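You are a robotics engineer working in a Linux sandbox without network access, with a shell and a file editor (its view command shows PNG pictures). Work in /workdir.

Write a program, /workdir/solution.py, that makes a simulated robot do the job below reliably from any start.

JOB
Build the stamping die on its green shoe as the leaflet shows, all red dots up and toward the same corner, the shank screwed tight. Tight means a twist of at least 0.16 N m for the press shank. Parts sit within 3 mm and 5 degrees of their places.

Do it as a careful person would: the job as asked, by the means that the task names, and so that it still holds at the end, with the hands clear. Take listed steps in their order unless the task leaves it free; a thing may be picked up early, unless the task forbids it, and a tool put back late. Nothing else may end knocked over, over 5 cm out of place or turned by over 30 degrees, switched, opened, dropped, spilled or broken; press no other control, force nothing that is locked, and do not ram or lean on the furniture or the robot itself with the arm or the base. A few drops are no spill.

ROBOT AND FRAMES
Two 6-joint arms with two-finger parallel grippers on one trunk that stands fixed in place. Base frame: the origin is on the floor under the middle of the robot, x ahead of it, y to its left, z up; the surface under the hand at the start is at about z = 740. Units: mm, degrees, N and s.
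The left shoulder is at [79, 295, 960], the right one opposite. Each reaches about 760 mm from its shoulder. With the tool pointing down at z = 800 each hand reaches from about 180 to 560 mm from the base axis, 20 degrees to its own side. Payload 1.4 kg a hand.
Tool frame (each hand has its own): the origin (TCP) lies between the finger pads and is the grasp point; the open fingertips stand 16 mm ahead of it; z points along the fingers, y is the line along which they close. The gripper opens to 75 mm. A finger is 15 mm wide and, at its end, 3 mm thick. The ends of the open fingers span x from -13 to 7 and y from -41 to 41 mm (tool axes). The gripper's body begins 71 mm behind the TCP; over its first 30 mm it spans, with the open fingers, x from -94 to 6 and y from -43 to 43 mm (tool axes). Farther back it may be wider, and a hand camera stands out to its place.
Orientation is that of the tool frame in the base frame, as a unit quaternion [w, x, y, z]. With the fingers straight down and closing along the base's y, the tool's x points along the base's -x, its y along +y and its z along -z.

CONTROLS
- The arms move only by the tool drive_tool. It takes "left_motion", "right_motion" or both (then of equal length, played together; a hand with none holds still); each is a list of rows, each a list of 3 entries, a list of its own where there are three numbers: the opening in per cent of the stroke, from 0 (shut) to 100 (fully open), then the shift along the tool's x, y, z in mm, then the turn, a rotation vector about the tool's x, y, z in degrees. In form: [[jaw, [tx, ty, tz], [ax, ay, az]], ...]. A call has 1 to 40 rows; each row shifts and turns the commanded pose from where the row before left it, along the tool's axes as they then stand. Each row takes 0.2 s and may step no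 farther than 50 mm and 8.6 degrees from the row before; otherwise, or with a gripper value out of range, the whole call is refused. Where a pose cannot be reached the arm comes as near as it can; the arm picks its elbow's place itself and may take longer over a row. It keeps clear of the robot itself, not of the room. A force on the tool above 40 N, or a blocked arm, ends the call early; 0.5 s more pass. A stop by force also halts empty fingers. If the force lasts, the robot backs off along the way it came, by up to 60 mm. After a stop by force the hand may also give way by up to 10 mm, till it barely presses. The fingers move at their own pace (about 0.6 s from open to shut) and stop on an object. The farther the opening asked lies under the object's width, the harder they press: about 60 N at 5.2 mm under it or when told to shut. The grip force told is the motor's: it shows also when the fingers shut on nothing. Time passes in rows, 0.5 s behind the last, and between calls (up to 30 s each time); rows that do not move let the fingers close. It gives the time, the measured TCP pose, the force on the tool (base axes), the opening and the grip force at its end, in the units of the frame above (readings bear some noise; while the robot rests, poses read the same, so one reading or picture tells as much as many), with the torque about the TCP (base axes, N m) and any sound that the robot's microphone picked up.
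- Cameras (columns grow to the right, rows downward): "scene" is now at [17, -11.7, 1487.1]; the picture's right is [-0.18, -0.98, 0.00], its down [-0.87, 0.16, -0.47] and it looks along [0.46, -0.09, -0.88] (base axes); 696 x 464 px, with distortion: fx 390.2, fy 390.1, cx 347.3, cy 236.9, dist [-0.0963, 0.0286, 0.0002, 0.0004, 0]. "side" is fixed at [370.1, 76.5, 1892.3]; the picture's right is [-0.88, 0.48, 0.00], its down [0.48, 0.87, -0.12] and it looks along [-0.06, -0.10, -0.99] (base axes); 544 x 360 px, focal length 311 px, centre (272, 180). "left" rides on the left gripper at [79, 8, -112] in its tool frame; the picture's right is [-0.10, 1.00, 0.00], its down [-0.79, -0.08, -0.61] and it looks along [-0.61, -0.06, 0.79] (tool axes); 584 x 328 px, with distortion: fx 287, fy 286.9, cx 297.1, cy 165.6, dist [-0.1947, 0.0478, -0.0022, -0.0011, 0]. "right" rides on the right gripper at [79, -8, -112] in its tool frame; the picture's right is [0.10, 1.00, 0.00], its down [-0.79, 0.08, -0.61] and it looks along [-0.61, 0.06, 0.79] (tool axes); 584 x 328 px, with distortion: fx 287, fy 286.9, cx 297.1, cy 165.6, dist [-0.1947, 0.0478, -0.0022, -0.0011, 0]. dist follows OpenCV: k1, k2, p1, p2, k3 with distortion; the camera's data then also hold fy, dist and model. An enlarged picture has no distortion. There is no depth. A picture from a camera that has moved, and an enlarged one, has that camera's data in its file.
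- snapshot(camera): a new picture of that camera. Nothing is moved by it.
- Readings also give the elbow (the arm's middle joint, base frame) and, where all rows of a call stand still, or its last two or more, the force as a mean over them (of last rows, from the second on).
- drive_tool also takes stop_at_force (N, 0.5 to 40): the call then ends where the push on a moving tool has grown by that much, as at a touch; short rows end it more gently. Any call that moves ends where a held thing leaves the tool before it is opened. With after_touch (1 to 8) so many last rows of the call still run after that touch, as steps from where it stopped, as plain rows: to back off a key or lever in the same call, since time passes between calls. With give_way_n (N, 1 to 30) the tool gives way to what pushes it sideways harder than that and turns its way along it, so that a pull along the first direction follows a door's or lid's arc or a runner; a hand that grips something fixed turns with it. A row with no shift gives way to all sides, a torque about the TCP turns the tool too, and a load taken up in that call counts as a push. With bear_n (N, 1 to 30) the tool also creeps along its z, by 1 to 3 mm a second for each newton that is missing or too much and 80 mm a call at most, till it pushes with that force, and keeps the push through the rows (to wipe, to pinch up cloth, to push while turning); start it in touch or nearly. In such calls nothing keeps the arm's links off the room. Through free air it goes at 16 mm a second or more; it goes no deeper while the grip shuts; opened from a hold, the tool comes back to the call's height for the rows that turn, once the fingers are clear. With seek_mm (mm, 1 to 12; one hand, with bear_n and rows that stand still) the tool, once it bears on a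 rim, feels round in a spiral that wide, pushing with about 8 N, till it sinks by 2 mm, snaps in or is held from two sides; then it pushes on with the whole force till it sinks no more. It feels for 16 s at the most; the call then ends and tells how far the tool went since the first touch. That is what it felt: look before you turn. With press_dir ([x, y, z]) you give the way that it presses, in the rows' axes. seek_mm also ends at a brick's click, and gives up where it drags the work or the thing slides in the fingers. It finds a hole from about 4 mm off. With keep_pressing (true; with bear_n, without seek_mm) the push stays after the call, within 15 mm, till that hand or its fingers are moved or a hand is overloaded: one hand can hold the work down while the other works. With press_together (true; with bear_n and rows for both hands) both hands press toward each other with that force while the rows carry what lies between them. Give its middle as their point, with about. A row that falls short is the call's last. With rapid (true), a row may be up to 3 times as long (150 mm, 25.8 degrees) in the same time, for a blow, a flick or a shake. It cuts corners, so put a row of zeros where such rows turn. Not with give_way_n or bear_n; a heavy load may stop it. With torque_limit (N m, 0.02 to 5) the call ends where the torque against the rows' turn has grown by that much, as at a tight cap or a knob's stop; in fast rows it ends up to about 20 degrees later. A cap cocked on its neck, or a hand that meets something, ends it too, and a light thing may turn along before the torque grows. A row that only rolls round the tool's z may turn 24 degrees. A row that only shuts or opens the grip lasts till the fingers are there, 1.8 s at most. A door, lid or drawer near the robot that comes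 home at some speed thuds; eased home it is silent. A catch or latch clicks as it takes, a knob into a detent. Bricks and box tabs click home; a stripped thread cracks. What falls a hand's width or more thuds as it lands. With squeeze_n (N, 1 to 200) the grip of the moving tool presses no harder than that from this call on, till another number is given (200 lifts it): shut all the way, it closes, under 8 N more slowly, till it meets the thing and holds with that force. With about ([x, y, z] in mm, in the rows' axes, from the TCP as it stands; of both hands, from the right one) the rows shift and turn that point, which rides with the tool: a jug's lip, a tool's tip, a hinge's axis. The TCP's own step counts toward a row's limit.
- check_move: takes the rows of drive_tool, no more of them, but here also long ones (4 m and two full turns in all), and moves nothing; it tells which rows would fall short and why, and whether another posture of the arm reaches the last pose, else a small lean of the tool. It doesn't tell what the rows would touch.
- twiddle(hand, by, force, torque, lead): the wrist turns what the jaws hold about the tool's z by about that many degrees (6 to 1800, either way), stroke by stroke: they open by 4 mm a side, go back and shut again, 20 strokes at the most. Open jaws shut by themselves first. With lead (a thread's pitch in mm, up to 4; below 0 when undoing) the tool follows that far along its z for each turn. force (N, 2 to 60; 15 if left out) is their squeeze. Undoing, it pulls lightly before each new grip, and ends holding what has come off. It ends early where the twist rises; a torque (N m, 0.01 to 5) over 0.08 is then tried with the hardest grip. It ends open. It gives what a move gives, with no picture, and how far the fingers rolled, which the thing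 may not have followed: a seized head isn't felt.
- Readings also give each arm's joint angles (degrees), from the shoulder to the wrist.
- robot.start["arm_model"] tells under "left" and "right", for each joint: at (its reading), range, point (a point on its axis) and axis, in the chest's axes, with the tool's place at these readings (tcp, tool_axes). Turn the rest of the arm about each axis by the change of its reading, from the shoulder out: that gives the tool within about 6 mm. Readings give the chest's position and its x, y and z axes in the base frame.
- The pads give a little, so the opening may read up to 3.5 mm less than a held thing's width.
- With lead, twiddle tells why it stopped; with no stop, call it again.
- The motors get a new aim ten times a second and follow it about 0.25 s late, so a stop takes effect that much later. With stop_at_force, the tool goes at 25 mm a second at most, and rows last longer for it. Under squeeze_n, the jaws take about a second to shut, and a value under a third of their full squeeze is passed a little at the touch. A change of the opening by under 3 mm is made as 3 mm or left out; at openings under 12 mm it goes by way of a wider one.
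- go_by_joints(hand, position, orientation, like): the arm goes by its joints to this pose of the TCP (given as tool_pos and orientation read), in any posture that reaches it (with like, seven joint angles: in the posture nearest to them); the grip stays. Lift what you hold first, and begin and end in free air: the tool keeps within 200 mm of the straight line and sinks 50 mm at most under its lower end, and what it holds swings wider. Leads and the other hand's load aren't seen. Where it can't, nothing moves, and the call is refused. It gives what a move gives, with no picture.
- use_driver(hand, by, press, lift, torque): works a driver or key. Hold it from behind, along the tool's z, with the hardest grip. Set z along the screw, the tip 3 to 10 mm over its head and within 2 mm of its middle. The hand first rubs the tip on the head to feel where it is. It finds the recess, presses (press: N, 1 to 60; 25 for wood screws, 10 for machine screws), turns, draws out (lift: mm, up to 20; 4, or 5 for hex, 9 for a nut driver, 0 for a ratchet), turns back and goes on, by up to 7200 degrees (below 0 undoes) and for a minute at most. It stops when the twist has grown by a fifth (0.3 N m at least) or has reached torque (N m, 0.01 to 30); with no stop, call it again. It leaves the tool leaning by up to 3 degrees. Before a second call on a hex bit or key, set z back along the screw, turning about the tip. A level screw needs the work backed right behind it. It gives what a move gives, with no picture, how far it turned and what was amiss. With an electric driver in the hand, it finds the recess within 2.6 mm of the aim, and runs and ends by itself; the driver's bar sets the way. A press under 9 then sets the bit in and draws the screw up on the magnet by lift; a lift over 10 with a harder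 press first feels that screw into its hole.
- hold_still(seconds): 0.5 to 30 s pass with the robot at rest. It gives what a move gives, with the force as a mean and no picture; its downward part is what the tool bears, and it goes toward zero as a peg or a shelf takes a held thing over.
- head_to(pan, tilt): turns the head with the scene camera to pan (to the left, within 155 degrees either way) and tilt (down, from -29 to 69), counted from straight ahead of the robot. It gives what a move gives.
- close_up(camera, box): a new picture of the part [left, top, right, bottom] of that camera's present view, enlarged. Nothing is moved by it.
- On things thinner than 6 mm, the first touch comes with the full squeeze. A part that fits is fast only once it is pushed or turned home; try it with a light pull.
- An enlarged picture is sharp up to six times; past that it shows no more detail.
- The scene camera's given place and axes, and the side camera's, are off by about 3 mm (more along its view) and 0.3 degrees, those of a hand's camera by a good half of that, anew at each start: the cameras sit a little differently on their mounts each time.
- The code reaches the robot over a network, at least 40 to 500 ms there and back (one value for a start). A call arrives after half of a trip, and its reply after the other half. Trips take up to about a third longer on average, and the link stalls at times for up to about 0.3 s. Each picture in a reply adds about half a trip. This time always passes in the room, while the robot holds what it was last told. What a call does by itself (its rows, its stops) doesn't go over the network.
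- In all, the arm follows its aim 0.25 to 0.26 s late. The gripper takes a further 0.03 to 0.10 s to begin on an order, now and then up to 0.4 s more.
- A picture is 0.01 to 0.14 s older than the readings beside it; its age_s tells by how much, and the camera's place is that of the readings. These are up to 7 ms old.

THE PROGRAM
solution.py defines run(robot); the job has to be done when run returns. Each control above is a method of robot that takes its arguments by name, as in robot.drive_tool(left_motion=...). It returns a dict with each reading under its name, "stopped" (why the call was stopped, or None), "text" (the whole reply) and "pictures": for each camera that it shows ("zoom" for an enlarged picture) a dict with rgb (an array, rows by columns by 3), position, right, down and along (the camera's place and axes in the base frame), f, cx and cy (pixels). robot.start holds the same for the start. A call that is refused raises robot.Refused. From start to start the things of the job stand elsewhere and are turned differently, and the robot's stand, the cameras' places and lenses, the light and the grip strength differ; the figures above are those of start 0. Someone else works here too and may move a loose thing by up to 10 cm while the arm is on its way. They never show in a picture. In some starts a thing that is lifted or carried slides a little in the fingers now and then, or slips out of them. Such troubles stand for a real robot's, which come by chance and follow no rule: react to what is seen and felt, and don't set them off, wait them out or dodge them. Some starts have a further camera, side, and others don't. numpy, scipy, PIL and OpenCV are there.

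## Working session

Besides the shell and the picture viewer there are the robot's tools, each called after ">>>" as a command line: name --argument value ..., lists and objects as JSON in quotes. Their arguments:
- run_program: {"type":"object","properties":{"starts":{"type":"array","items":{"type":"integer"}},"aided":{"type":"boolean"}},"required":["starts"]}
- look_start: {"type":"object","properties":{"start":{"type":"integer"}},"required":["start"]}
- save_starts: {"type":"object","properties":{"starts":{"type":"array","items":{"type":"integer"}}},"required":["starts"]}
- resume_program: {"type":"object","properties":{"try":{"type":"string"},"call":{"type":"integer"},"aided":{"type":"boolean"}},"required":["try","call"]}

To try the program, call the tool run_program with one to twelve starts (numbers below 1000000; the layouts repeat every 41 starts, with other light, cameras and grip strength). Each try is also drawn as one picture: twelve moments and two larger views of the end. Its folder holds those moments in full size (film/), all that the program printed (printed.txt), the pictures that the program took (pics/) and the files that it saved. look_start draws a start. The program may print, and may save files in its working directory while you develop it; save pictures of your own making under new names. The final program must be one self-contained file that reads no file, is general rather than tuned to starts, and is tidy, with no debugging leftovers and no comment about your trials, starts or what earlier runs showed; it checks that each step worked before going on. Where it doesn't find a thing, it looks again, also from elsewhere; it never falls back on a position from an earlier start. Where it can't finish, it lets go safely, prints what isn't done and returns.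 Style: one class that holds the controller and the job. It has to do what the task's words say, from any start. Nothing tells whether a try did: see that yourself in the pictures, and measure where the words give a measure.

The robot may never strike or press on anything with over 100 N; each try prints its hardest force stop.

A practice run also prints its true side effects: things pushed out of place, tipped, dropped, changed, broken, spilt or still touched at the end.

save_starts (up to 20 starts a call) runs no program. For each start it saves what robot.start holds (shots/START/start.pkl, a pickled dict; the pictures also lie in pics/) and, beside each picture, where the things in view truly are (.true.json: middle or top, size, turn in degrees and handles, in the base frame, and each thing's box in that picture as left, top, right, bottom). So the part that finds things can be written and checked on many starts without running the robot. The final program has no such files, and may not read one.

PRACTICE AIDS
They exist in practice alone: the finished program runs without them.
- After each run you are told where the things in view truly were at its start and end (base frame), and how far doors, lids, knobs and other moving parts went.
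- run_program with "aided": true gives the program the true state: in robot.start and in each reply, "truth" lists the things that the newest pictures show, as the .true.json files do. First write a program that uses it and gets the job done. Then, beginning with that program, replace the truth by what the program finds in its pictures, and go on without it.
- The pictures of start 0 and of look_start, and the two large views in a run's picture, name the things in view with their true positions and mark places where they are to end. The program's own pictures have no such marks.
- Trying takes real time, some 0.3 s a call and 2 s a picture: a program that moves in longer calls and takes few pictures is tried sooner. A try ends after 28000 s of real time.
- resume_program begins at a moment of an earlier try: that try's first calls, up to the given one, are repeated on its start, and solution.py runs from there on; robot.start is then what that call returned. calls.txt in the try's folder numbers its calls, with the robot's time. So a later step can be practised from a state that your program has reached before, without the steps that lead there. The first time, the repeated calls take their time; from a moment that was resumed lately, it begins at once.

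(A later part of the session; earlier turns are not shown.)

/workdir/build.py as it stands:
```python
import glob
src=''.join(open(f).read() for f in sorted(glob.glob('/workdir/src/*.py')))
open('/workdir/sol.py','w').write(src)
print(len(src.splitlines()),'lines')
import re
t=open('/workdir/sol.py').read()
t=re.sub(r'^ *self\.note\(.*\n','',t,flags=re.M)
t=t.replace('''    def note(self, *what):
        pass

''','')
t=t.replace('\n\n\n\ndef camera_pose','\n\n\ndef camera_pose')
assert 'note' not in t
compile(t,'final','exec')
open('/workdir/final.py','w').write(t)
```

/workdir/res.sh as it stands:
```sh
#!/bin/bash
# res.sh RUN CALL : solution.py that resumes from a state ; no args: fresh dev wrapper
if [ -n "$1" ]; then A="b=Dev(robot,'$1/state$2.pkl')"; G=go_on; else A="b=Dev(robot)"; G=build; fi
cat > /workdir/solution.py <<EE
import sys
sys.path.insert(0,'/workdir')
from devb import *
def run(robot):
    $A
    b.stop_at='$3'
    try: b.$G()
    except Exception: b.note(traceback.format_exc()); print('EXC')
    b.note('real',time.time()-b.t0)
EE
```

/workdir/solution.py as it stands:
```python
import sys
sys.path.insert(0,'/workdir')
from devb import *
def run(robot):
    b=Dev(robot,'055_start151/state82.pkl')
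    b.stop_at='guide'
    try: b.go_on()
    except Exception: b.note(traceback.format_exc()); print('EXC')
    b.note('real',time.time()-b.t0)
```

```bash
cd /workdir; cat src/f_builder.py | sed -n 860,1160p; cat devb.py
```

```text
    def settle(self, arm, part, heights=()):
        """Looks for a part in the place where it was let go, or at these heights over it; for a guide or a pillar
        also beside it.  Tells whether it is down in its place."""
        place, root = part.place, part.place.root()
        part.put(root, inv(root.T) @ place.world(), spread((0.6, 0.6, 1.1), (1.5, 1.5, 1)))
        guesses = [raised(part.T, height) for height in heights]
        if part.kind == "guide":
            guesses += [part.T @ pose(side * y * Y) @ turn(X, roll * DEG, part.shape.middle)
                        for side in (-1, 1) for y in (8, 11, 14, 17) for roll in (0, 90)]
        if part.kind == "pillar" and len(heights):
            guesses += [pose((x, y, place.depth)) @ part.T for x, y in itertools.product(range(-28, 29, 4), repeat=2)]
        if not self.look(arm, part, place, guesses):
            self.lose(part)
            return False
        self.note("error", place.error(part))
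        play = 0.5 + part.T[2, 3] / 100
        part.cov = spread((play, play, 0.3), (0.3, 0.3, play))
        place.taken = place.is_under(part) and place.error(part)[2] < 3
        part.built_in = place.taken and root is self.shoe
        if not place.taken:
            part.seat = part.T
        return place.taken

    def bring(self, place):
        """Takes a loose part to its place, or to a spot on the table from which it can be taken there.
        Tells whether the place is filled."""
        if place.taken:
            return True
        goal, arm = place.world(), self.right
        loose = [part for part in self.find(place.kind) if not part.built_in]
        if not loose or place.parent not in self.things:
            raise Setback(f"the {place.parent.kind if loose else place.kind} can't be found")
        astray = [part for part in loose if part.place is place]
        plan = min((self.plan(arm, part, part.world(), goal, place) for part in astray or loose),
                   key=lambda plan: plan.cost)
        half_in = bool(astray) and place.is_under(plan.part)
        relay = self.plan_relay(plan.part, place) if plan.cost > 3 and not half_in else None
        least = min(plan.cost, relay.cost + 1.5 if relay else np.inf)
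        drag = self.plan_drag(plan.part) if least > 7 and plan.part.parent is None else None
        self.note("plan", place.kind, plan.cost, relay and (relay.cost, relay.arm.name, relay.goal[:3, 3]), drag and (drag.cost, drag.arm.name, drag.way))
        if drag and drag.cost + 4 < least and not 20 < least < 40:
            self.drag(drag)
            return False
        if least < plan.cost:
            self.pick(relay)
            self.lift(relay.arm)
            self.set_down(relay.arm, relay.goal)
            return False
        if not np.isfinite(plan.cost):
            self.inspect(plan.part, self.any_direction())
            raise Setback(f"the {place.kind} can't be reached")
        if half_in:
            plan.goal = nearest_like(place.kind, goal, plan.start)
        place.T = inv(place.parent.world()) @ plan.goal
        self.pick(plan)
        if not half_in:
            self.lift(arm)
            self.approach(arm, place)
            self.enter(arm, place)
        self.push_home(arm, place)
        return True

    # -------------------------------------------------------------- screwing

    def plan_stroke(self, place, started):
        """The grip for a long and easy clockwise stroke on the shank in its place, and where the stroke begins."""
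        arm, shank = self.right, self.shank
        holds, widths, costs, unseen = grips("shank")
        alike = raised(place.world(), 3) @ np.array(ANY_TURN)
        poses = (alike[None] @ holds[:, None]).reshape(-1, 4, 4)
        strain = self.strain(arm, poses, np.full(len(poses), widths[0]), 20, 6, shank).reshape(len(holds), -1)
        picking, starts = self.grip_costs(arm, shank, shank.world(), 50, 5)
        options = []
        for count in range(2, 13):
            worst = np.max([np.roll(strain, k, 1) for k in range(count + 1)], 0)
            total = worst + (costs + (0 if started else picking + 10 * unseen))[:, None] + 14 / count
            k, first = np.unravel_index(np.argmin(total), total.shape)
            start = nearest_like("shank", shank.world(), alike[first]) if started else starts[k]
            options.append(SimpleNamespace(cost=total[k, first], arm=arm, part=shank, grip=holds[k], width=widths[k],
                                           start=start, goal=raised(alike[first], -3), sweep=count * 15 * DEG))
        return min(options, key=lambda option: option.cost)

    def swing(self, arm, place, angle, sink=0, speed=100, pressing=False, **options):
        """Turns the tool about the upright axis of a place.  Tells whether nothing stopped it."""
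        T, axis = arm.placed(arm.aim if pressing else arm.q), place.world()[:3, 3]
        poses = [raised(turn(Z, s * angle, axis) @ T, -s * sink) for s in np.linspace(0, 1, 40)]
        return self.follow(arm, arm.solve(np.array(poses))[0], speed, **options)

    def swing_back(self, arm, place):
        """Takes the tool back to where the strokes begin."""
        self.swing(arm, place, (np.pi / 2 - place.error(self.shank)[5]) % (2 * np.pi) - np.pi / 2)

    def catch_thread(self, arm, place, sweep):
        """Presses the held shank into the mouth of its hole and turns it, till a light pull shows that it holds."""
        for attempt in range(4):
            self.line_up(arm, place)
            self.slide(arm, self.over(arm, place, place.depth - 4), 20)
            if attempt or self.misfit(arm, place)[2] > place.depth:
                self.wiggle(arm, place.world()[:3, 3], 1.5 + attempt, 0)
            self.swing(arm, place, -sweep, 0.5, pressing=True, torque_limit=TIGHT)
            self.slide(arm, raised(arm.tool.T, 4), 20, pressing=True)
            if self.misfit(arm, place)[2] < place.depth + 0.8:
                self.slide(arm, raised(arm.placed(arm.aim), -4), 20, pressing=True)
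                self.misfit(arm, place)
                return
            self.slide(arm, raised(arm.tool.T, 4))
            self.swing_back(arm, place)
        raise Setback("the shank's thread doesn't catch")

    def regrip(self, plan, place):
        """Opens the fingers round the shank, goes back to where the strokes begin and grips it again."""
        arm, shank, root = plan.arm, self.shank, place.root()
        height, arm.held = place.error(shank)[2], None
        shank.put(root, inv(root.T) @ shank.world(), spread((0.7, 0.7, 0.7), (1, 1, 1)))
        self.set_jaw(arm, opening(plan.width, 6))
        self.swing_back(arm, place)
        shank.put(root, inv(root.T) @ raised(place.world(), height), shank.cov)
        self.sight(arm, shank)
        self.grasp(plan)

    def run_in(self, plan, place):
        """Turns the shank down stroke by stroke till its collar meets the plate, and then tightens it slowly."""
        arm, turned = plan.arm, 0
        for _ in range(int(place.depth / PITCH * 2 * np.pi / plan.sweep) + 8):
            self.regrip(plan, place)
            ran = self.swing(arm, place, -plan.sweep, 1.5 + plan.sweep / 4, torque_limit=SEATED)
            error = self.misfit(arm, place)
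            turned += abs(error[5])
            if not ran:
                self.regrip(plan, place)
                ran = self.swing(arm, place, -min(plan.sweep, 40 * DEG), 1, 12, torque_limit=TIGHT)
                twist = self.reply[arm.name + "_wrist_torque"][2]
                if (not ran or twist > TIGHT + 0.1) and self.misfit(arm, place)[2] < 1.5:
                    return
            if error[2] > place.depth - 1.5 and turned > 4 * np.pi:
                break
        raise Setback("the shank doesn't go down")

    def screw_in(self, place):
        """Stands the shank in its rest, or from there screws it into the top plate.  Tells whether it is tight."""
        arm, shank = self.right, self.shank
        started = shank.place is place and shank in self.things
        if not started and not self.stand.taken:
            self.bring(self.stand)
            return False
        plan = self.plan_stroke(place, started)
        self.note("plan stroke", plan.cost, plan.sweep / DEG, np.degrees(np.arccos(-(plan.goal @ plan.grip)[2, 2])))
        if not np.isfinite(plan.cost):
            raise Setback("the shank can't be turned")
        place.T = inv(place.parent.world()) @ plan.goal
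        self.pick(plan)
        if not started:
            self.lift(arm)
            self.approach(arm, place)
            self.catch_thread(arm, place, plan.sweep)
        self.run_in(plan, place)
        self.let_go(arm)
        return self.settle(arm, shank)

    def gauge_stack(self):
        """Measures how the parts stand over the shoe with the head's camera, which knows the vertical best.
        Where that can't make the die out, the hand's measure stays."""
        self.park(self.right)
        camera = Frame(self.head, cov=spread(4, 0.25))
        shoe = Frame(self.shoe.T, cov=ON_TABLE + spread((4, 4, 0), 0), kind="shoe")
        twins = {part: Frame(part.T, shoe, spread((3, 3, 0.3), (0.3, 0.3, 3)), part.kind)
                 for part in self.riders(self.shoe)[1:]}
        bodies = [shoe, *twins.values()]
        local = apply(inv(camera.T), np.vstack([body.corners(15) for body in bodies]))
        others = [thing for thing in self.things if not thing.rides_on(self.shoe)]
        view = View(self.close_up("scene", local[:, :2] / local[:, 2:], 6), camera, [self.mount, *others])
        view.search(bodies, shoe)
        upper = [part for part in twins if part.T[2, 3] > 30]
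        free = [camera, shoe, *map(twins.get, upper)]
        view.refine(view.visible_edges(bodies), free, [frame.T for frame in free], (8, 5, 4, 3, 3))
        self.note("gauge fit", view.support(view.visible_edges(bodies)))
        if view.support(view.visible_edges(bodies)) > GOOD_FIT:
            for part in upper:
                part.put(self.shoe, twins[part].T, spread(0.4, 0.3))

    def straighten(self, place):
        """Sets the top plate square over the shoe, since the tightening leans the pillars.  Tells whether it was."""
        def is_square(error, limit):
            return norm(error[:2]) < limit and abs(error[5]) < 1.3 * limit * DEG

        arm, plate = self.right, self.shank.place.parent
        if plate not in self.things:
            raise Setback("the top plate can't be found")
        self.vantage(arm, plate.middle(), 200)
        self.sight(arm, plate)
        place.T = nearest_like(plate.kind, place.T, plate.T)
        self.note("error", place.error(plate))
        self.gauge_stack()
        self.note("error", place.error(plate))
        if is_square(place.error(plate), min(0.7 + 0.3 * len(self.leans), 2.5)):
            return True
        self.leans.append(place.error(plate))
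        spring_back = np.clip(0.8 * sum(self.leans[1:], np.zeros(6)), -2, 2)
        plan = self.plan(arm, plate, plate.world(), place.world(), place)
        if not np.isfinite(plan.cost):
            raise Setback("the top plate can't be reached")
        place.T = inv(self.shoe.T) @ nearest_like(plate.kind, place.world(), plan.start)
        self.pick(plan)
        self.slide(arm, self.over(arm, place, place.error(plate)[2] - 0.5), 20)
        for _ in range(4):
            error = self.misfit(arm, place) + spring_back
            if is_square(error, 0.5):
                break
            back = pose(-0.8 * error[:3] * [1, 1, 0]) @ turn(Z, -0.8 * error[5], plate.middle())
            self.slide(arm, back @ arm.placed(arm.aim), 20, pressing=True)
        self.let_go(arm)
        self.settle(arm, plate)
        return False

    def return_rest(self, place):
        """Puts the shank's rest back if a falling part has knocked it away.  Tells whether it is where it belongs."""
        way = (self.rest_home - self.rest.middle()) * [1, 1, 0]
        if norm(way) < 25:
            return True
        plan = self.plan(self.right, self.rest, self.rest.T, pose(way) @ self.rest.T)
        if self.rest not in self.things or not np.isfinite(plan.cost):
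            raise Setback("the rest can't be put back")
        self.pick(plan)
        self.lift(plan.arm)
        self.set_down(plan.arm, pose(way) @ plan.start)
        return False

    # ------------------------------------------------------------- the whole

    def free_hands(self):
        for arm in self.arms:
            if arm.held:
                self.put_back(arm)
            elif arm.jaw == 0:
                self.set_jaw(arm, opening(arm.width, 4))

    def recover(self):
        """Frees the hands and looks at everything anew.  Where someone else has moved the rest, there it belongs."""
        self.free_hands()
        before = self.rest.middle()
        self.survey()
        if not self.dropped:
            self.rest_home += self.rest.middle() - before
        self.unsure = self.dropped = False

    def persist(self, work, place):
        """Works at a place till that is done, with a fresh look round after each setback.  Tells whether it is."""
        for _ in range(30):
            try:
                if self.unsure:
                    self.recover()
                if work(place):
                    return True
            except (Setback, self.robot.Refused) as trouble:
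                print(f"Setback: {trouble}.")
                self.note("SETBACK", trouble)
                self.failures += [] if self.attempt is None else [self.attempt]
                self.attempt, self.unsure = None, True
        return False

    def withdraw(self):
        """Lets go of what is still held and takes both hands clear of the work."""
        for _ in range(3):
            try:
                self.free_hands()
                for arm in self.arms:
                    self.park(arm)
                return
            except (Setback, self.robot.Refused) as trouble:
                print(f"Setback: {trouble}.")

    def build(self):
        for arm in self.arms:
            self.find_fingers(arm)
        self.take(self.robot.head_to(pan=-8, tilt=55))
        steps = [(f"set in the {place.kind}", self.bring, place) for place in self.places[:-1]]
        steps += [("screw the shank tight", self.screw_in, self.places[-1]),
                  ("square up the stack", self.straighten, self.square),
                  ("put the shank's rest back", self.return_rest, self.stand)]
        while steps and self.persist(*steps[0][1:]):
            steps.pop(0)
        self.withdraw()
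        print("Not done: " + ", ".join(step[0] for step in steps) + "." if steps else "The die is built.")

    def note(self, *what):
        pass


def camera_pose(picture):
    axes = np.transpose([picture["right"], picture["down"], picture["along"]])
    return pose(picture["position"], Rotation.from_matrix(axes).as_matrix())


def run(robot):
    DieBuilder(robot).build()
import sys,time,traceback
sys.path.insert(0,'/workdir')
import sol
from sol import *
import pickle
np.set_printoptions(precision=2,suppress=True,linewidth=170)
KIND={'die shoe':'shoe','die insert':'insert','strip guide':'guide','guide pillar':'pillar','stripper plate':'stripper','die spring':'spring','punch plate':'punch plate','round punch':'round punch','square punch':'square punch','top plate':'top plate','press shank':'shank','shank rest':'rest','tool block':'block','leaflet':'leaflet'}
def true_pose(t):
    R=rot(Z*t['yaw']*DEG)
    if t['name']=='press shank' and t['tilt']>45: return pose(t['centre'],R@rot(X*-t['tilt']*DEG))@pose((0,0,-23.5))
    return pose([*t['centre'][:2],t['foot_top_z'][0]],R)
def draw(view,bodies,scale=1.5):
    im=cv2.resize(view.rgb,None,fx=scale,fy=scale,interpolation=cv2.INTER_CUBIC)
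    seen=view.visible_edges(bodies)
    if sum(map(len,seen.values())):
      for p in view.samples(seen,[])[0]: cv2.circle(im,tuple(np.round((p*scale+(scale-1)/2)*16).astype(int)),12,(0,255,0),-1,cv2.LINE_AA,4)
    return im
def f6(e): return '['+' '.join(f'{v:.2f}' for v in e[:3])+' | '+' '.join(f'{v/DEG:.2f}' for v in e[3:])+']'
class Proxy:
    def __init__(s,robot,n=0): s.r=robot; s.calls=n; s.start=robot.start; s.Refused=robot.Refused
    def __getattr__(s,k):
        f=getattr(s.r,k)
        def g(**kw): s.calls+=1; return f(**kw)
        return g
def restore(s,path):
    s.__dict__.update(pickle.load(open('/workdir/runs/'+path,'rb')))
    for t in s.things+s.missing+s.places: t.shape=SHAPES[t.kind]
    for t in s.things+s.missing+[s.mount]+[a.origin for a in s.arms if a.origin]:
        for k,v in dict(askew=False,last_seen=None,refuted=[]).items(): t.__dict__.setdefault(k,v)
    for t in s.missing:
        if s.ground and t.last_seen is None: t.last_seen=t.middle()
    for p in s.places+[s.stand]+[t.place for t in s.things+s.missing if t.place]: p.__dict__.setdefault('nudge',np.zeros(3))
    s.mount.T=pose(8*X); s.__dict__.setdefault('leans',[]); s.__dict__.setdefault('square',Place("top plate",s.shoe,(0,0,90),28))
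class Dev(DieBuilder):
    def __init__(s,robot,resume=None):
        if resume: restore(s,resume); s.robot=Proxy(robot,s.calls)
        else: s.n=0; super().__init__(Proxy(robot))
        s.log=open('log.txt','w'); s.t0=time.time(); s.fits=[]
    def state(s): return {k:v for k,v in s.__dict__.items() if k not in('robot','log','view','find_fingers','last_pic','stop_at')}
    def mark(s,name):
        s.calls=s.robot.calls; pickle.dump(s.state(),open(f'state{s.calls}.pkl','wb')); s.note('MARK',name,s.calls)
    def note(s,*w):
        if w[0]=='fit': return s.fits.append(w[1])
        if w[0]=='held': s.held=w[1]; return
        print(f"{s.reply['t']:6.1f}",*[f6(x) if isinstance(x,np.ndarray) and x.shape==(6,) else f'{x:.2f}' if isinstance(x,float) else x for x in w],file=s.log,flush=True)
    def drive(s,arm,rows,**o):
        aim=arm.aim; h=arm.name
        try: return super().drive(arm,rows,**o)
        finally:
            r=s.reply
            s.note('   .',h[0],len(rows),'miss',offset(arm.placed(aim),arm.tool.T),'F',r[h+'_wrist_force'],'Tz',r[h+'_wrist_torque'][2],'gap',r[h+'_finger_gap'],r[h+'_gripper_force'],r['stopped'] or '',*(l for l in r['text'].split('\n') if 'sound' in l or 'hear' in l or 'out of reach' in l))
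    def hand_view(s,arm,points):
        s.view=super().hand_view(arm,points); s.n+=1; v=s.view
        pickle.dump((s.things,s.arms,arm,points,cv2.imencode('.png',v.rgb)[1],dict(f=v.f,cx=v.centre[0],cy=v.centre[1])),open(f'look{s.n:03d}.pkl','wb'))
        return v
    def measure_hold(s,view,part):
        H=part.T; r=super().measure_hold(view,part); s.note('  hold',s.n,part.kind,s.held,offset(H,part.T))
        cv2.imwrite(f'look{s.n:03d}.jpg',draw(view,[part])[...,::-1]); return r
    def look(s,arm,subject,*a):
        anchor=subject.parent or subject; s.fits=[]
        T0=arm.tool.T; A0=anchor.T
        ok=super().look(arm,subject,*a)
        s.note('  look',s.n,subject.kind,np.array(s.fits+[s.view.agreement([subject])]),'f',round(s.view.f),'rel',offset(inv(A0)@T0,inv(anchor.T)@arm.tool.T),'' if ok else 'FAILED')
        cv2.imwrite(f'look{s.n:03d}.jpg',draw(s.view,[b for b in s.things if b.rides_on(anchor) or b is arm.held])[...,::-1])
        return ok
    def overview(s):
        v=super().overview(); cv2.imwrite(f'over{s.robot.calls}.png',v.rgb[...,::-1]); return v
    def close_up(s,name,*a):
        p=super().close_up(name,*a); s.last_pic=p; return p
    def gauge_stack(s):
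        st=pickle.dumps((s.things,s.head)); r=super().gauge_stack(); s.n+=1; p=s.last_pic
        pickle.dump((st,p),open(f'gauge{s.n:03d}.pkl','wb')); s.note('gauge',s.n,r); return r
    def bring(s,place):
        if not place.taken: s.mark(place.kind)
        if not place.taken and place.kind==getattr(s,'stop_at',None): raise RuntimeError('stop')
        return super().bring(place)
    def free_hands(s):
        s.recoveries=getattr(s,'recoveries',0)+1
        if s.recoveries>getattr(s,'patience',99): raise RuntimeError('patience')
        s.mark('recover'); return super().free_hands()
    def push_home(s,*a):
        r=super().push_home(*a); s.recoveries=0; return r
    def plan_stroke(s,*a):
        s.mark('stroke'); return super().plan_stroke(*a)
    def straighten(s,*a):
        s.mark('straighten'); return super().straighten(*a)
    def go_on(s):
        s.find_fingers=lambda arm:0; 
        if not hasattr(s,'rest'): s.rest=s.stand.parent; s.rest_home=s.rest.middle(); s.dropped=False
        for p in s.places+[s.stand]+[t.place for t in s.things+s.missing if t.place]: p.covered=p.shape.sizes[0]>100
        if not hasattr(s,'head'):
            s.take(s.robot.head_to(pan=-8,tilt=55)); s.head=camera_pose(s.close_up('scene',np.array([[0,0],[.1,.1]]),6))
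        s.build()
```

```bash
cd /workdir; python3 build.py; ./res.sh 055_start151 82 guide; ls runs/055_start151/*.pkl | grep state | head
```

```text
2186 lines
runs/055_start151/state1008.pkl
runs/055_start151/state111.pkl
runs/055_start151/state1118.pkl
runs/055_start151/state1142.pkl
runs/055_start151/state1146.pkl
runs/055_start151/state125.pkl
runs/055_start151/state139.pkl
runs/055_start151/state14.pkl
runs/055_start151/state153.pkl
runs/055_start151/state167.pkl
```

>>> resume_program --try "055_start151" --call 82

```text
start 151: the program ran to its end; ended at 358 s after 84 calls; force stops 0; side effects: none; picture: runs/057_start151/film.png
truly, at the start (base frame, mm): die shoe middle [450.0, -126.0, 756.0], turned 173.0 degrees; die insert middle [551.0, 204.0, 750.0], turned -4.0 degrees; guide pillar middle [591.0, -361.0, 802.0], turned -85.0 degrees; strip guide middle [288.0, 151.0, 747.0], turned 133.0 degrees; die spring middle [441.0, -367.0, 756.0], turned -40.0 degrees; guide pillar middle [596.0, -410.0, 802.0], turned -85.0 degrees; strip guide middle [618.0, -58.0, 747.0], turned 42.0 degrees; die spring middle [424.0, -283.0, 756.0], turned 24.0 degrees; stripper plate middle [360.0, 150.0, 744.0], turned -90.0 degrees; punch plate middle [447.0, 132.0, 746.0], turned -96.0 degrees; round punch middle [600.0, -460.0, 775.0], turned -85.0 degrees; square punch middle [434.0, -548.0, 769.0], turned 32.0 degrees; top plate middle [603.0, 69.0, 749.0], turned -98.0 degrees; press shank middle [589.0, -155.0, 753.0], turned -143.0 degrees; shank rest middle [430.0, -490.0, 745.0], turned -90.0 degrees; tool block middle [598.0, -435.0, 755.0], turned -85.0 degrees
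truly, at the end (base frame, mm): die shoe middle [450.0, -126.0, 756.0], turned 173.0 degrees; die insert middle [449.0, -127.0, 764.0], turned 173.0 degrees; guide pillar middle [591.0, -361.0, 802.0], turned -85.0 degrees; strip guide middle [288.0, 151.0, 747.0], turned 133.0 degrees; die spring middle [441.0, -367.0, 756.0], turned -40.0 degrees; guide pillar middle [596.0, -410.0, 802.0], turned -85.0 degrees; strip guide middle [618.0, -58.0, 747.0], turned 42.0 degrees; die spring middle [424.0, -283.0, 756.0], turned 24.0 degrees; stripper plate middle [360.0, 150.0, 744.0], turned -90.0 degrees; punch plate middle [447.0, 132.0, 746.0], turned -96.0 degrees; round punch middle [600.0, -460.0, 775.0], turned -85.0 degrees; square punch middle [434.0, -548.0, 769.0], turned 32.0 degrees; top plate middle [603.0, 69.0, 749.0], turned -98.0 degrees; press shank middle [589.0, -155.0, 753.0], turned -143.0 degrees; leaflet middle [788.0, -202.0, 873.0], turned -87.0 degrees; tool block middle [598.0, -435.0, 755.0], turned -85.0 degrees
Setback: the insert isn't where it was.
EXC
```

```bash
cd /workdir; sed -n 790,880p runs/055_start150/log.txt | cut -c1-220
```

```text
 948.6   look 241 top plate [0.81 0.9  0.75] f 272 rel [0.81 0.15 -0.43 | -0.07 -0.16 -0.26] 
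 951.2    . r 5 miss [0.47 -0.89 0.75 | 0.07 -0.00 -0.16] F [0.1, -0.4, -0.4] Tz 0.00 gap 68.00 0.10 
 951.2   look 242 top plate [0.83 0.93 0.62] f 248 rel [-1.17 -0.21 0.17 | 0.01 0.06 0.44] 
 953.5    . r 1 miss [0.07 0.11 0.05 | 0.07 -0.00 0.32] F [-2.8, -1.2, -0.5] Tz 0.01 gap 55.90 49.70 
 954.8    . r 3 miss [0.30 -0.47 0.49 | 0.01 0.11 -1.27] F [-0.9, 0.9, 1.3] Tz -0.14 gap 55.90 49.30 
 954.8   hold 243 top plate 0.92 [-1.18 0.04 -0.05 | -0.04 -0.08 0.24]
 954.8 error [0.18 0.72 0.04 | 0.10 0.15 -1.51]
 956.3    . r 2 miss [0.46 -0.48 0.81 | 0.10 -0.14 -1.67] F [1.1, 1.4, 3.5] Tz -0.15 gap 55.90 49.90 
 956.3   hold 244 top plate 0.92 [0.04 -0.01 -0.03 | 0.08 0.01 -0.01]
 956.3 error [0.28 0.12 0.38 | 0.17 -0.18 -0.69]
 957.6    . r 1 miss [0.69 -0.27 1.21 | 0.02 -0.22 -1.25] F [1.8, 2.1, 1.6] Tz -0.20 gap 55.90 50.00 
 957.6   hold 245 top plate 0.90 [-0.05 0.00 -0.02 | 0.01 -0.00 -0.02]
 957.6 error [0.30 0.25 0.80 | 0.09 -0.27 0.30]
 959.4    . r 1 miss [0.09 -0.68 -0.10 | 0.02 0.10 -0.76] F [1.7, 0.4, 0.4] Tz 0.01 gap 62.90 0.10 
 961.2    . r 6 miss [-0.32 0.26 -0.13 | 0.00 -0.00 0.32] F [0.7, -0.2, -1.2] Tz 0.01 gap 62.90 0.00 
 961.2   look 246 top plate [0.74 0.94 0.86] f 286 rel [0.84 0.19 0.08 | 0.13 0.12 -0.13] 
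 961.2 error [0.08 -0.69 0.46 | 0.65 -0.12 2.69]
 961.2 MARK straighten 639
 963.9    . r 5 miss [0.80 1.33 0.43 | -0.13 0.42 0.62] F [-1.1, 0.9, -0.7] Tz 0.01 gap 74.90 0.00 
 963.9   look 247 top plate [0.87 0.91 0.95] f 346 rel [-1.66 -0.31 -0.05 | 0.08 -0.08 -0.11] 
 963.9 error [-0.04 -0.69 0.23 | 0.18 0.24 -0.36]
 971.3    . r 29 miss [-1.72 -0.50 -2.46 | 0.22 -0.35 -0.03] F [-0.1, -0.6, -0.2] Tz 0.01 gap 74.90 0.00 
 971.3 gauge fit 0.85
 971.3 gauge 248 None
 971.3 error [-0.32 -0.10 0.24 | -0.26 0.11 -0.72]
 976.8    . r 13 miss [-0.69 -1.18 1.68 | -0.13 -0.13 -0.17] F [0.5, -0.2, 0.6] Tz 0.01 gap 74.90 0.10 
 976.8   look 249 rest [0.9  0.9  0.89] f 690 rel [-1.75 -0.93 -0.40 | -0.21 0.29 0.05] 
 978.7    . r 4 miss [0.51 0.18 -0.39 | 0.26 0.17 0.04] F [-0.1, 1.1, -0.4] Tz -0.02 gap 51.90 0.10 
 978.7   look 250 rest [0.9  0.9  0.77] f 663 rel [1.20 -1.71 -0.17 | -0.11 -0.09 -0.06] 
 980.5    . r 4 miss [-0.98 0.51 -1.78 | -0.13 -0.10 -0.02] F [-0.6, -0.3, 0.0] Tz 0.04 gap 51.90 0.00 
 980.5   look 251 rest [0.85 0.85 0.59] f 625 rel [-0.22 -0.16 -0.27 | -0.02 -0.07 0.04] 
 981.8    . r 1 miss [0.90 -1.18 1.13 | -0.43 -0.21 -0.30] F [0.7, 0.0, -0.7] Tz -0.02 gap 51.90 0.10 
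 981.8   look 252 rest [0.85 0.85 0.62] f 632 rel [0.33 0.28 -0.25 | 0.05 -0.02 -0.00] 
 983.0    . r 1 miss [-0.14 -0.21 -0.02 | 0.09 0.05 0.18] F [0.1, -0.7, -0.1] Tz 0.00 gap 51.90 0.10 
 983.0   look 253 rest [0.88 0.88 0.64] f 630 rel [-0.07 -0.02 0.34 | 0.02 -0.01 0.01] 
 984.4    . r 1 miss [0.06 0.19 0.09 | 0.18 -0.02 0.02] F [0.0, -1.3, 1.2] Tz -0.01 gap 38.20 49.90 
 986.6    . r 7 miss [0.15 0.57 -1.75 | 0.07 0.09 0.00] F [1.8, -1.3, -0.2] Tz -0.01 gap 38.20 49.90 
 986.6   hold 254 rest 0.80 [0.06 0.13 0.01 | -0.00 0.07 -0.00]
 991.6    . r 6 miss [-2.35 -0.65 1.71 | 0.28 0.22 0.04] F [-0.9, 1.1, 0.1] Tz 0.01 gap 38.10 50.10 
 991.6   hold 255 rest 0.76 [-0.03 -0.03 -0.01 | 0.02 0.08 -0.00]
 991.6 SETBACK there is no room for the hand
 991.6 MARK recover 658
 993.8    . r 6 miss [2.80 0.67 -0.35 | 0.07 0.10 -0.25] F [1.5, -0.6, -1.0] Tz -0.02 gap 38.10 49.80 
 997.1    . r 8 miss [-0.71 0.22 3.72 | -0.00 -0.00 0.16] F [0.7, 1.0, 0.7] Tz 0.01 gap 38.10 49.80 stopped in row 8 (right hand): the force on the tool changed by as much as was asked; the commanded pose now lies on the
 998.0    . r 1 miss [-0.10 0.11 2.90 | 0.00 -0.00 0.00] F [-1.0, 1.7, 5.9] Tz 0.03 gap 38.10 50.30 
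 999.8    . r 1 miss [0.20 0.20 3.60 | -0.00 0.00 -0.00] F [0.1, -0.9, 0.5] Tz 0.00 gap 47.10 0.00 
1001.6    . r 6 miss [-0.51 0.42 -5.34 | 0.16 0.02 0.00] F [-0.2, -1.2, -0.2] Tz -0.01 gap 47.10 0.00 
1005.0    . r 13 miss [-0.44 -0.75 0.67 | -0.29 0.13 0.26] F [0.9, 0.2, 0.1] Tz -0.02 gap 47.10 0.00 
1015.8    . r 27 miss [1.00 0.99 1.20 | -0.12 -0.43 -0.11] F [0.2, -0.7, 0.4] Tz 0.05 gap 75.00 0.10 
1015.8   look 256 rest [0.86 0.86 0.89] f 510 rel [0.13 -3.03 0.40 | -0.18 0.03 0.02] 
1017.6    . r 4 miss [-0.18 -0.93 0.18 | 0.05 -0.15 -0.25] F [0.3, 0.8, -0.6] Tz 0.01 gap 52.00 0.00 
1017.6   look 257 rest [0.84 0.84 0.72] f 635 rel [0.43 -0.04 -0.30 | 0.04 -0.11 0.01] 
1019.5    . r 4 miss [-0.40 0.31 -1.50 | 0.49 0.40 0.17] F [-1.8, 1.7, 0.4] Tz -0.02 gap 52.00 0.20 
1019.5   look 258 rest [0.85 0.85 0.67] f 612 rel [-0.59 0.24 -0.20 | 0.02 -0.02 -0.04] 
1020.8    . r 1 miss [-0.63 0.30 -0.26 | -0.39 0.17 0.13] F [1.0, -0.4, 0.1] Tz 0.01 gap 52.00 0.10 
1020.8   look 259 rest [0.84 0.84 0.67] f 621 rel [-1.17 0.50 -0.49 | 0.04 -0.04 -0.07] 
1022.0    . r 1 miss [-0.34 -0.38 -0.22 | -0.27 -0.18 0.06] F [0.7, -0.2, 0.4] Tz -0.01 gap 52.00 0.10 
1022.0   look 260 rest [0.86 0.86 0.68] f 621 rel [0.12 -0.03 -0.01 | 0.04 0.03 0.05] 
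1023.4    . r 1 miss [0.85 -0.69 0.38 | -0.37 -0.23 0.06] F [-0.3, -1.3, -0.5] Tz 0.01 gap 38.70 49.80 
1025.5    . r 7 miss [-0.02 -0.05 -1.17 | 0.10 0.06 0.00] F [-0.3, -0.8, -1.0] Tz 0.00 gap 38.70 50.00 
1025.5   hold 261 rest 0.84 [-0.24 0.16 -0.19 | -0.10 0.14 -0.00]
1030.4    . r 6 miss [0.26 0.49 2.14 | -0.19 0.14 0.09] F [-1.1, -0.2, 0.4] Tz 0.04 gap 38.70 50.20 
1030.4   hold 262 rest 0.78 [-0.02 -0.02 0.04 | -0.01 -0.07 -0.00]
1030.4 SETBACK there is no room for the hand
1030.4 MARK recover 688
1032.6    . r 6 miss [-0.53 -0.16 -3.10 | 0.14 0.21 -0.10] F [0.8, 0.2, -1.3] Tz -0.04 gap 38.70 50.00 
1035.5    . r 8 miss [0.24 -0.93 3.28 | -0.04 -0.16 0.00] F [0.1, 0.6, 0.9] Tz -0.02 gap 38.70 50.50 
1036.6    . r 1 miss [-0.26 -0.62 2.51 | -0.13 -0.47 -0.15] F [0.2, -0.3, -0.2] Tz 0.01 gap 46.80 0.00 
1038.5    . r 6 miss [0.38 0.12 -1.17 | 0.36 0.07 0.00] F [0.7, 0.1, 0.9] Tz -0.01 gap 46.80 0.10 
1044.6    . r 27 miss [0.37 -0.74 0.38 | -0.21 0.07 0.59] F [0.7, 0.2, -1.2] Tz -0.01 gap 46.80 0.10 
1053.6    . r 19 miss [-0.24 -2.47 1.51 | -0.00 -0.15 -0.37] F [-0.2, 0.1, 0.6] Tz 0.02 gap 74.80 0.00 
1053.6   look 263 rest [0.89 0.89 0.99] f 516 rel [-0.74 1.15 0.44 | -0.04 0.05 0.01] 
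1055.4    . r 4 miss [-0.44 0.25 -0.96 | 0.17 -0.15 -0.11] F [1.0, 0.9, 0.0] Tz -0.02 gap 51.70 0.00 
1055.4   look 264 rest [0.82 0.82 0.92] f 629 rel [0.81 0.13 -0.10 | -0.03 0.01 -0.03] 
1057.2    . r 4 miss [0.28 1.03 -0.81 | 0.23 0.22 0.11] F [-0.3, 1.3, 0.2] Tz 0.03 gap 51.70 0.00 
1057.2   look 265 rest [0.76 0.76 0.85] f 612 rel [0.15 0.58 0.18 | 0.07 -0.04 -0.00] 
1059.2    . r 1 miss [0.28 1.04 -1.32 | -0.13 0.25 0.22] F [0.7, 1.0, 0.0] Tz 0.03 gap 38.50 50.10 
1061.2    . r 7 miss [-0.13 -0.45 0.24 | 0.22 0.06 -0.11] F [0.5, -0.7, -1.4] Tz -0.01 gap 38.50 49.80 
1061.2   hold 266 rest 0.88 [-0.17 0.13 -0.24 | 0.01 -0.02 -0.00]
1068.9    . r 9 miss [-0.53 0.42 -0.33 | -0.11 -0.07 -0.04] F [-0.3, -0.2, -0.5] Tz 0.05 gap 38.50 49.70 
1068.9   hold 267 rest 0.82 [-0.02 0.05 0.07 | 0.08 -0.18 -0.00]
1075.0    . r 7 miss [1.22 0.76 0.11 | -0.25 0.13 0.10] F [-1.0, 0.8, 0.3] Tz 0.00 gap 38.50 49.50 
1077.0    . r 7 miss [-0.06 0.40 19.73 | 0.22 0.06 -0.00] F [0.6, -0.4, -0.1] Tz 0.00 gap 38.50 50.20 stopped in row 5 (right hand): the force on the tool changed by as much as was asked; the commanded pose now lies on t
1077.8    . r 1 miss [-0.69 -0.89 3.00 | 0.03 -0.11 -0.14] F [-1.2, 0.3, 6.4] Tz -0.05 gap 38.50 49.70 
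1079.3    . r 1 miss [-0.69 -0.89 3.50 | 0.03 -0.11 -0.14] F [0.4, -0.1, 0.9] Tz -0.02 gap 47.50 0.10 
1081.2    . r 6 miss [-0.46 -0.47 -4.55 | 0.11 0.03 -0.11] F [-0.9, -0.8, -0.4] Tz -0.01 gap 47.50 0.10 
1081.2   look 268 rest [0.88 0.88 0.94] f 596 rel [-0.20 -0.62 -0.56 | -0.14 -0.02 0.03] 
1081.2 MARK recover 719
1086.5    . r 21 miss [0.06 -0.73 -0.02 | 0.06 -0.19 -0.13] F [0.6, 0.2, -0.3] Tz -0.04 gap 47.50 0.10 
1086.5 real 1457.16
```

```bash
cd /workdir; cat src/a_geometry.py src/b_shapes.py
```

```text
"""Builds the stamping die on its shoe.

The head camera finds the parts.  Each is then picked up and set in its seat under the hand's own
camera, which measures the held part and the die in one picture by fitting their edges.
Units: mm, N, s; angles in radians unless a name or a call says degrees.  Poses are 4x4 matrices.
"""
import copy
import functools
import itertools
from types import SimpleNamespace

import cv2
import numpy as np
from scipy.linalg import block_diag
from scipy.spatial import ConvexHull
from scipy.spatial.transform import Rotation

DEG = np.pi / 180
TABLE = 740.0
X, Y, Z = np.eye(3)


# ---------------------------------------------------------------------------------- poses

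def rot(vector):
    return cv2.Rodrigues(np.asarray(vector, float))[0]


def rotvec(R):
    return Rotation.from_matrix(R).as_rotvec()


def pose(p=(0, 0, 0), R=np.eye(3)):
    T = np.eye(4)
    T[:3, :3], T[:3, 3] = R, p
    return T


def turn(axis, angle, about=(0, 0, 0)):
    R = rot(np.multiply(axis, angle))
    return pose(about - R @ about, R)


def inv(T):
    return np.linalg.inv(T)


def apply(T, points):
    return np.asarray(points) @ np.swapaxes(T[..., :3, :3], -1, -2) + (T[:3, 3] if T.ndim == 2 else T[:, None, :3, 3])


def offset(A, B):
    """The shift and the turn that lead from pose A to pose B, in their parent's axes."""
    return np.r_[B[:3, 3] - A[:3, 3], rotvec(B[:3, :3] @ A[:3, :3].T)]


def moved(T, step):
    return pose(T[:3, 3] + step[:3], rot(step[3:]) @ T[:3, :3])


def raised(T, height):
    return pose((0, 0, height)) @ T


def norm(v):
    return float(np.linalg.norm(v))


def unit(v):
    return v / norm(v)


def spread(shift, degrees):
    """The covariance of a pose, from its standard deviations along and about the three axes."""
    return np.diag(np.r_[np.broadcast_to(shift, 3), np.broadcast_to(degrees, 3) * DEG] ** 2 + 1e-10)


# --------------------------------------------------------------------------------- shapes

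def rect(length, width, x=0, y=0):
    return 4, x, y, length / 2, width / 2


def disc(diameter, x=0, y=0):
    return 16, x, y, diameter / 2, diameter / 2


class Shape:
    """A body as the cameras and the planner know it: edge samples, convex solids, coloured spots."""

    def __init__(self, spacing=2.0):
        self.spacing = spacing
        self.edges = np.zeros((0, 7))       # point, tangent, radius of the tube whose outline is seen
        self.solids = []                    # half-spaces of a solid and of the holes through it
        self.boxes = []                     # middle, half sizes, whether it is round
        self.spots = []                     # point on or just under the surface, its colour
        self.low, self.high = np.full(3, np.inf), np.full(3, -np.inf)
        self.is_plate = False

    def line(self, a, b, radii=(0, 0)):
        a, b = np.array(a, float), np.array(b, float)
        n = max(2, round(norm(b - a) / self.spacing))
        s = (np.arange(n)[:, None] + 0.5) / n
        rows = np.c_[a + s * (b - a), np.tile((b - a) / norm(b - a), (n, 1)), radii[0] + s * (radii[1] - radii[0])]
        self.edges = np.vstack([self.edges, rows])
        return self

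    def outline(self, figure, z, tube=0):
        sides, x, y, a, b = figure
        if sides == 4:
            corners = [(x - a, y - b, z), (x + a, y - b, z), (x + a, y + b, z), (x - a, y + b, z)]
            for i in range(4):
                self.line(corners[i - 1], corners[i])
        else:
            n = 16 if a < 5 else 28 if a < 10 else 40
            c, s = np.cos(np.arange(n) * 2 * np.pi / n), np.sin(np.arange(n) * 2 * np.pi / n)
            self.edges = np.vstack([self.edges, np.c_[x + a * c, y + a * s, z + 0 * c, -s, c, 0 * c, tube + 0 * c]])
        return self

    @staticmethod
    def half_spaces(figure, z0, z1, grow, slope=0):
        sides, x, y, a, b = figure
        k = np.arange(sides)
        c, s = np.cos(k * 2 * np.pi / sides), np.sin(k * 2 * np.pi / sides)
        reach = np.where(k % 2, b, a) * (np.cos(np.pi / sides) if sides > 4 and grow < 0 else 1) + grow
        walls = np.c_[c, s, slope + 0 * c, reach + c * x + s * y + slope * z0]
        return np.vstack([walls, [0, 0, 1, z1 + grow], [0, 0, -1, grow - z0]])

    def solid(self, figure, z0, z1, holes=(), slope=0):
        sides, x, y, a, b = figure
        self.solids.append((self.half_spaces(figure, z0, z1, -0.15, slope),
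                            [self.half_spaces(hole, z0, z1, 0.15) for hole in holes]))
        self.boxes.append((np.array([x, y, (z0 + z1) / 2]), np.array([a, b, (z1 - z0) / 2]), sides > 4))
        return self.cover([(x - a, y - b, z0), (x + a, y + b, z1)])

    def cover(self, points):
        self.low, self.high = np.min([self.low, *points], 0), np.max([self.high, *points], 0)
        self.middle, self.sizes = (self.low + self.high) / 2, self.high - self.low
        return self

    def prism(self, figure, z0, z1, holes=(), top=None, rims=(True, True)):
        """An upright box or cylinder with holes through it; with `top`, a cone that ends in this diameter."""
        sides, x, y, a, _ = figure
        upper = figure if top is None else disc(top, x, y)
        for rim, z, shown in zip((figure, upper), (z0, z1), rims):
            if shown:
                self.outline(rim, z)
        for hole in holes:
            self.outline(hole, z0).outline(hole, z1)
        for n, cx, cy, dx, dy in (figure, *holes):
            if n == 4:
                for i, j in itertools.product((-1, 1), repeat=2):
                    self.line((cx + i * dx, cy + j * dy, z0), (cx + i * dx, cy + j * dy, z1))
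        if sides > 4:
            for side in (-1, 1):
                self.line((x, y, z0), (x, y, z1), (side * a, side * upper[3]))
        return self.solid(figure, z0, z1, holes, (a - upper[3]) / (z1 - z0))

    def hull(self, points):
        planes = np.unique(ConvexHull(points).equations.round(5), axis=0)
        self.solids.append((planes * [1, 1, 1, -1], []))
        return self.cover(points)

    def paint(self, colour, xs, ys, zs):
        self.spots += [(np.array(p, float), colour) for p in itertools.product(xs, ys, zs)]
        return self

    def dot(self, diameter, x, y, z):
        return self.outline(disc(diameter, x, y), z).paint("red", (x - 1, x + 1), (y - 1, y + 1), (z,))

    def contour(self, eye):
        """The points and tangents of the edges, with the outlines of round faces as seen from `eye`."""
        points, tangents, radii = self.edges[:, :3], self.edges[:, 3:6], self.edges[:, 6:]
        side = np.cross(tangents, eye - points)
        distance = np.linalg.norm(side, axis=1, keepdims=True) + 1e-9
        side /= distance
        k = np.minimum(np.abs(radii) / distance, 1)
        return points + radii * side * np.sqrt(1 - k * k) + np.abs(radii) * k * np.cross(side, tangents), tangents

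    def hides(self, eye, points):
        """Which of the points this body hides from `eye`."""
        def span(planes, index):
            rate = (eye - points[index]) @ planes[:, :3].T
            t = (planes[:, 3] - points[index] @ planes[:, :3].T) / np.where(np.abs(rate) < 1e-9, 1e-9, rate)
            return np.where(rate <= -1e-9, t, 0).max(1), np.where(rate > -1e-9, t, 1).min(1)

        hidden = np.zeros(len(points), bool)
        rays, way = points - eye, self.middle - eye
        near = (rays @ way) ** 2 > (rays * rays).sum(1) * (way @ way - self.sizes @ self.sizes / 4)
        for planes, holes in self.solids if near.any() else ():
            index = np.flatnonzero(near & ~hidden)
            enter, leave = span(planes, index)
            keep = enter < leave
            for hole in holes:
                index, enter, leave = index[keep], enter[keep], leave[keep]
                a, b = span(hole, index)
                keep = (a > enter + 1e-9) | (b < leave - 1e-9)
            hidden[index[keep]] = True
        return hidden

    def distance(self, points):
        """The signed distance of points from the body, its holes taken as filled."""
        nearest = np.full(points.shape[:-1], np.inf)
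        for middle, half, is_round in self.boxes:
            d = np.abs(points - middle)
            if is_round:
                d = np.stack([np.hypot(d[..., 0], d[..., 1]) - half[0], d[..., 2] - half[2]], -1)
            else:
                d = d - half
            nearest = np.minimum(nearest, np.linalg.norm(np.maximum(d, 0), axis=-1) + np.minimum(d.max(-1), 0))
        return nearest

    def resting(self, tilt):
        """Its pose on the table, over the origin, when it is turned by this rotation vector in degrees."""
        T = pose(R=rot(np.multiply(tilt, DEG))) @ pose(-self.middle)
        tangents = self.edges[:, 3:6] @ T[:3, :3].T
        lowest = apply(T, self.edges[:, :3])[:, 2] - np.abs(self.edges[:, 6]) * np.hypot(*tangents.T[:2])
        return raised(T, TABLE - lowest.min())

    def is_round(self):
        return all(box[2] for box in self.boxes)

    def colours(self):
        return {colour for _, colour in self.spots}

    def any_turns(self, steepest):
        """Rotations of it, some 20 degrees apart, in all the ways that it could lean by up to so many degrees."""
        found = []
        for tilt in np.arange(0, steepest + 11, 20) * DEG:
            yaws = np.linspace(0, 2 * np.pi, max(1, round(18 * np.sin(tilt))), endpoint=False)
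            spins = np.arange(0, 1 if self.is_round() else 360 if "red" in self.colours() else 180, 20) * DEG
            found += [rot(Z * yaw) @ rot(X * tilt) @ rot(Z * spin) for yaw in yaws for spin in spins]
        return found

    def fallen(self, T, tilt):
        """Its pose on the table when it comes down from pose T to rest in this way."""
        way = self.resting(tilt)
        R = T[:3, :3] @ way[:3, :3].T
        yaw = np.arctan2(R[1, 0] - R[0, 1], R[0, 0] + R[1, 1])
        return pose(apply(T, self.middle) * [1, 1, 0], rot(Z * yaw)) @ way


PILLAR_HOLES = [disc(16.6, -58), disc(16.6, 58)]
PUNCH_HOLES = [disc(6.5, -16), rect(22.2, 25.2, 12)]


def shoe_shape():
    shape = Shape(3).prism(rect(170, 100), 14, 24, [rect(65.6, 41.6), disc(17, -58), disc(17, 58)])
    shape.prism(rect(170, 100), 0, 14, rims=(True, False)).dot(12, -74, -39.5, 24)
    for x, y in itertools.product((-22, 22), (-29, 29)):
        shape.prism(disc(5, x, y), 24, 30.5, rims=(False, False))
        shape.prism(disc(5, x, y), 30.5, 33, top=2.6, rims=(False, True))
    return shape.paint("green", (-20, 0, 20), (-8, 8), (14,)).paint("grey", (-45, 0, 45, 75), (-42, 42), (24,))


def plate_shape(height, colour, holes):
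    shape = Shape(3).prism(rect(152, 56), 0, height, PILLAR_HOLES + holes)
    shape.is_plate = True
    return shape.paint(colour, (-50, -30, -10, 10, 30, 50), (-20, 20), (0, height))


def spring_shape():
    shape = Shape().solid(disc(27), 1, 31, [disc(19.5)])
    for side in (-1, 1):
        shape.outline(disc(23.2), 29.4, side * 2.6).outline(disc(23.2), 2.6, side * 2.6)
        shape.line((0, 0, 6), (0, 0, 26), (side * 14, side * 14))
    for angle in np.arange(8) * 45 * DEG:
        shape.paint("blue", (11.6 * np.cos(angle),), (11.6 * np.sin(angle),), (2.6, 29.4))
    return shape


def mount_shape():
    """The robot's beam and shoulders."""
    shape = Shape().solid(rect(400, 856, -36), 788, 858)
    for y in (-300, 300):
        shape.solid(disc(100, 60, y), 858, 915).solid(disc(130, 60, y), 915, 1050)
    return shape


def leaflet_shape():
    shape = Shape(10).outline(rect(297, 420), 0).solid(rect(297, 420), -4, 0)
    shape.paint("paper", (-144, 144), (-180, -90, 0, 90, 180), (0,))
    return shape.paint("paper", (120,), (-190, -120, -50), (0,))


SHAPES = {
    "shoe": shoe_shape(),
    "insert": Shape().prism(rect(64, 40), 0, 20, PUNCH_HOLES).dot(8, -25, -13.2, 20)
                     .paint("dark", (-8, -3, 28), (-16, 16), (0, 20)).paint("dark", (-26,), (4, 14), (0, 20)),
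    "guide": Shape().prism(rect(68, 14), 0, 14, [disc(6.5, -22), disc(6.5, 22)])
                    .paint("gold", (-30, -13, 0, 13, 30), (-3, 3), (0, 14))
                    .paint("gold", (-25, -8, 8, 25), (-7, 7), (7,)),
    "pillar": Shape(4).prism(disc(13), 0, 4.7, top=16, rims=(True, False))
                      .prism(disc(16), 4.7, 107.3, rims=(True, False))
                      .prism(disc(16), 107.3, 112, top=13, rims=(False, True))
                      .paint("steel", (-5.7, 5.7), (-5.7, 5.7), (30, 56, 82)),
    "stripper": plate_shape(8, "dark", PUNCH_HOLES).dot(8, -68, -20, 8),
    "spring": spring_shape(),
    "punch plate": plate_shape(12, "grey", PUNCH_HOLES).dot(8, -68, -20, 12),
    "round punch": Shape(1.5).prism(disc(5.5), 0, 49, rims=(True, False))
                             .prism(disc(13), 49, 58, rims=(True, False))
                             .prism(disc(13), 58, 59, top=11.6, rims=(False, True))
                             .paint("gold", (-2, 2), (-2, 2), (10, 25, 40)),
    "square punch": Shape().prism(rect(21, 24), 0, 49, rims=(True, False))
                           .prism(rect(27, 30), 49, 58.3, rims=(True, False))
                           .prism(rect(26.2, 29.2), 58.3, 59, rims=(False, True))
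                           .paint("gold", (-10.5, 10.5), (-6, 6), (10, 22, 34))
                           .paint("gold", (-5, 5), (-12, 12), (10, 22, 34)),
    "top plate": plate_shape(18, "orange", [disc(10)]),
    "shank": Shape(1.5).prism(disc(7.6), 0, 2, top=9.8, rims=(True, False))
                       .prism(disc(9.8), 2, 6.8, rims=(False, True))
                       .prism(disc(28), 7, 19.5, rims=(True, False)).prism(disc(25), 19.5, 45, rims=(False, False))
                       .prism(disc(25), 45, 47, top=21)
                       .paint("black", (-8.9, 8.9), (-8.9, 8.9), (24, 32, 40)).paint("black", (-5, 5), (0,), (47,))
                       .paint("black", (-10, 10), (-10, 10), (13,)),
    "rest": Shape().prism(disc(40), 0, 10, [disc(11.8)]).paint("black", (-10, 10), (-10, 0, 10), (10,)),
    "block": Shape(4).prism(rect(210, 56), 0, 30, [disc(18, -75), disc(18, -25), disc(7.8, 25), rect(23.7, 26.6, 75)])
                     .paint("wood", (-95, -50, 0, 50, 97), (-20, 20), (30,)),
    "leaflet": leaflet_shape(),
    "mount": mount_shape(),
}

# The ways in which a thing can rest on the table, the usual one first: rotation vectors in degrees.
UPRIGHT, UPSIDE_DOWN = 0 * X, 180 * X
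WAYS = {
    "leaflet": [-60 * Y],
    "block": [UPRIGHT],
    "shoe": [UPRIGHT],
    "top plate": [UPRIGHT],
    "punch plate": [UPRIGHT],
    "stripper": [UPRIGHT],
    "insert": [UPRIGHT, UPSIDE_DOWN, 90 * X, -90 * X],
    "square punch": [UPRIGHT, 86.5 * X, 86.5 * Y, UPSIDE_DOWN],
    "guide": [UPRIGHT, 90 * X],
    "spring": [UPRIGHT, 90 * X],
    "rest": [UPRIGHT],
    "shank": [92.8 * X, UPSIDE_DOWN],
    "pillar": [90 * X, UPRIGHT],
    "round punch": [85.6 * X, UPSIDE_DOWN],
}
HOSTS = set(WAYS) - {"leaflet"}          # what a dropped part may come to lie on
# Logarithms of brightness, red over green and green over blue, against the table's; and their spreads.
COLOURS = {
    "table": ((-0.1, 0, 0), (0.4, 0.035, 0.04)),
    "shade": ((-0.25, 0.01, 0.01), (0.5, 0.06, 0.07)),
    "paper": ((0.1, -0.03, -0.07), (0.3, 0.045, 0.06)),
    "grey": ((-0.2, -0.04, -0.1), (0.4, 0.04, 0.045)),
    "steel": ((-0.45, 0.03, 0.02), (0.3, 0.1, 0.15)),
    "dark": ((-1.05, -0.08, -0.15), (0.4, 0.09, 0.1)),
    "black": ((-1.0, -0.03, -0.07), (0.5, 0.09, 0.13)),
    "wood": ((-0.3, 0.18, 0.27), (0.4, 0.08, 0.11)),
    "gold": ((-0.55, 0.21, 0.8), (0.5, 0.13, 0.35)),
    "orange": ((-0.85, 0.6, 1.1), (0.5, 0.2, 0.4)),
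    "red": ((-0.7, 1.1, 0), (0.6, 0.5, 0.25)),
    "green": ((-0.8, -0.38, 0.06), (0.5, 0.16, 0.14)),
    "blue": ((-0.65, -0.42, -0.7), (0.6, 0.25, 0.3)),
}
```

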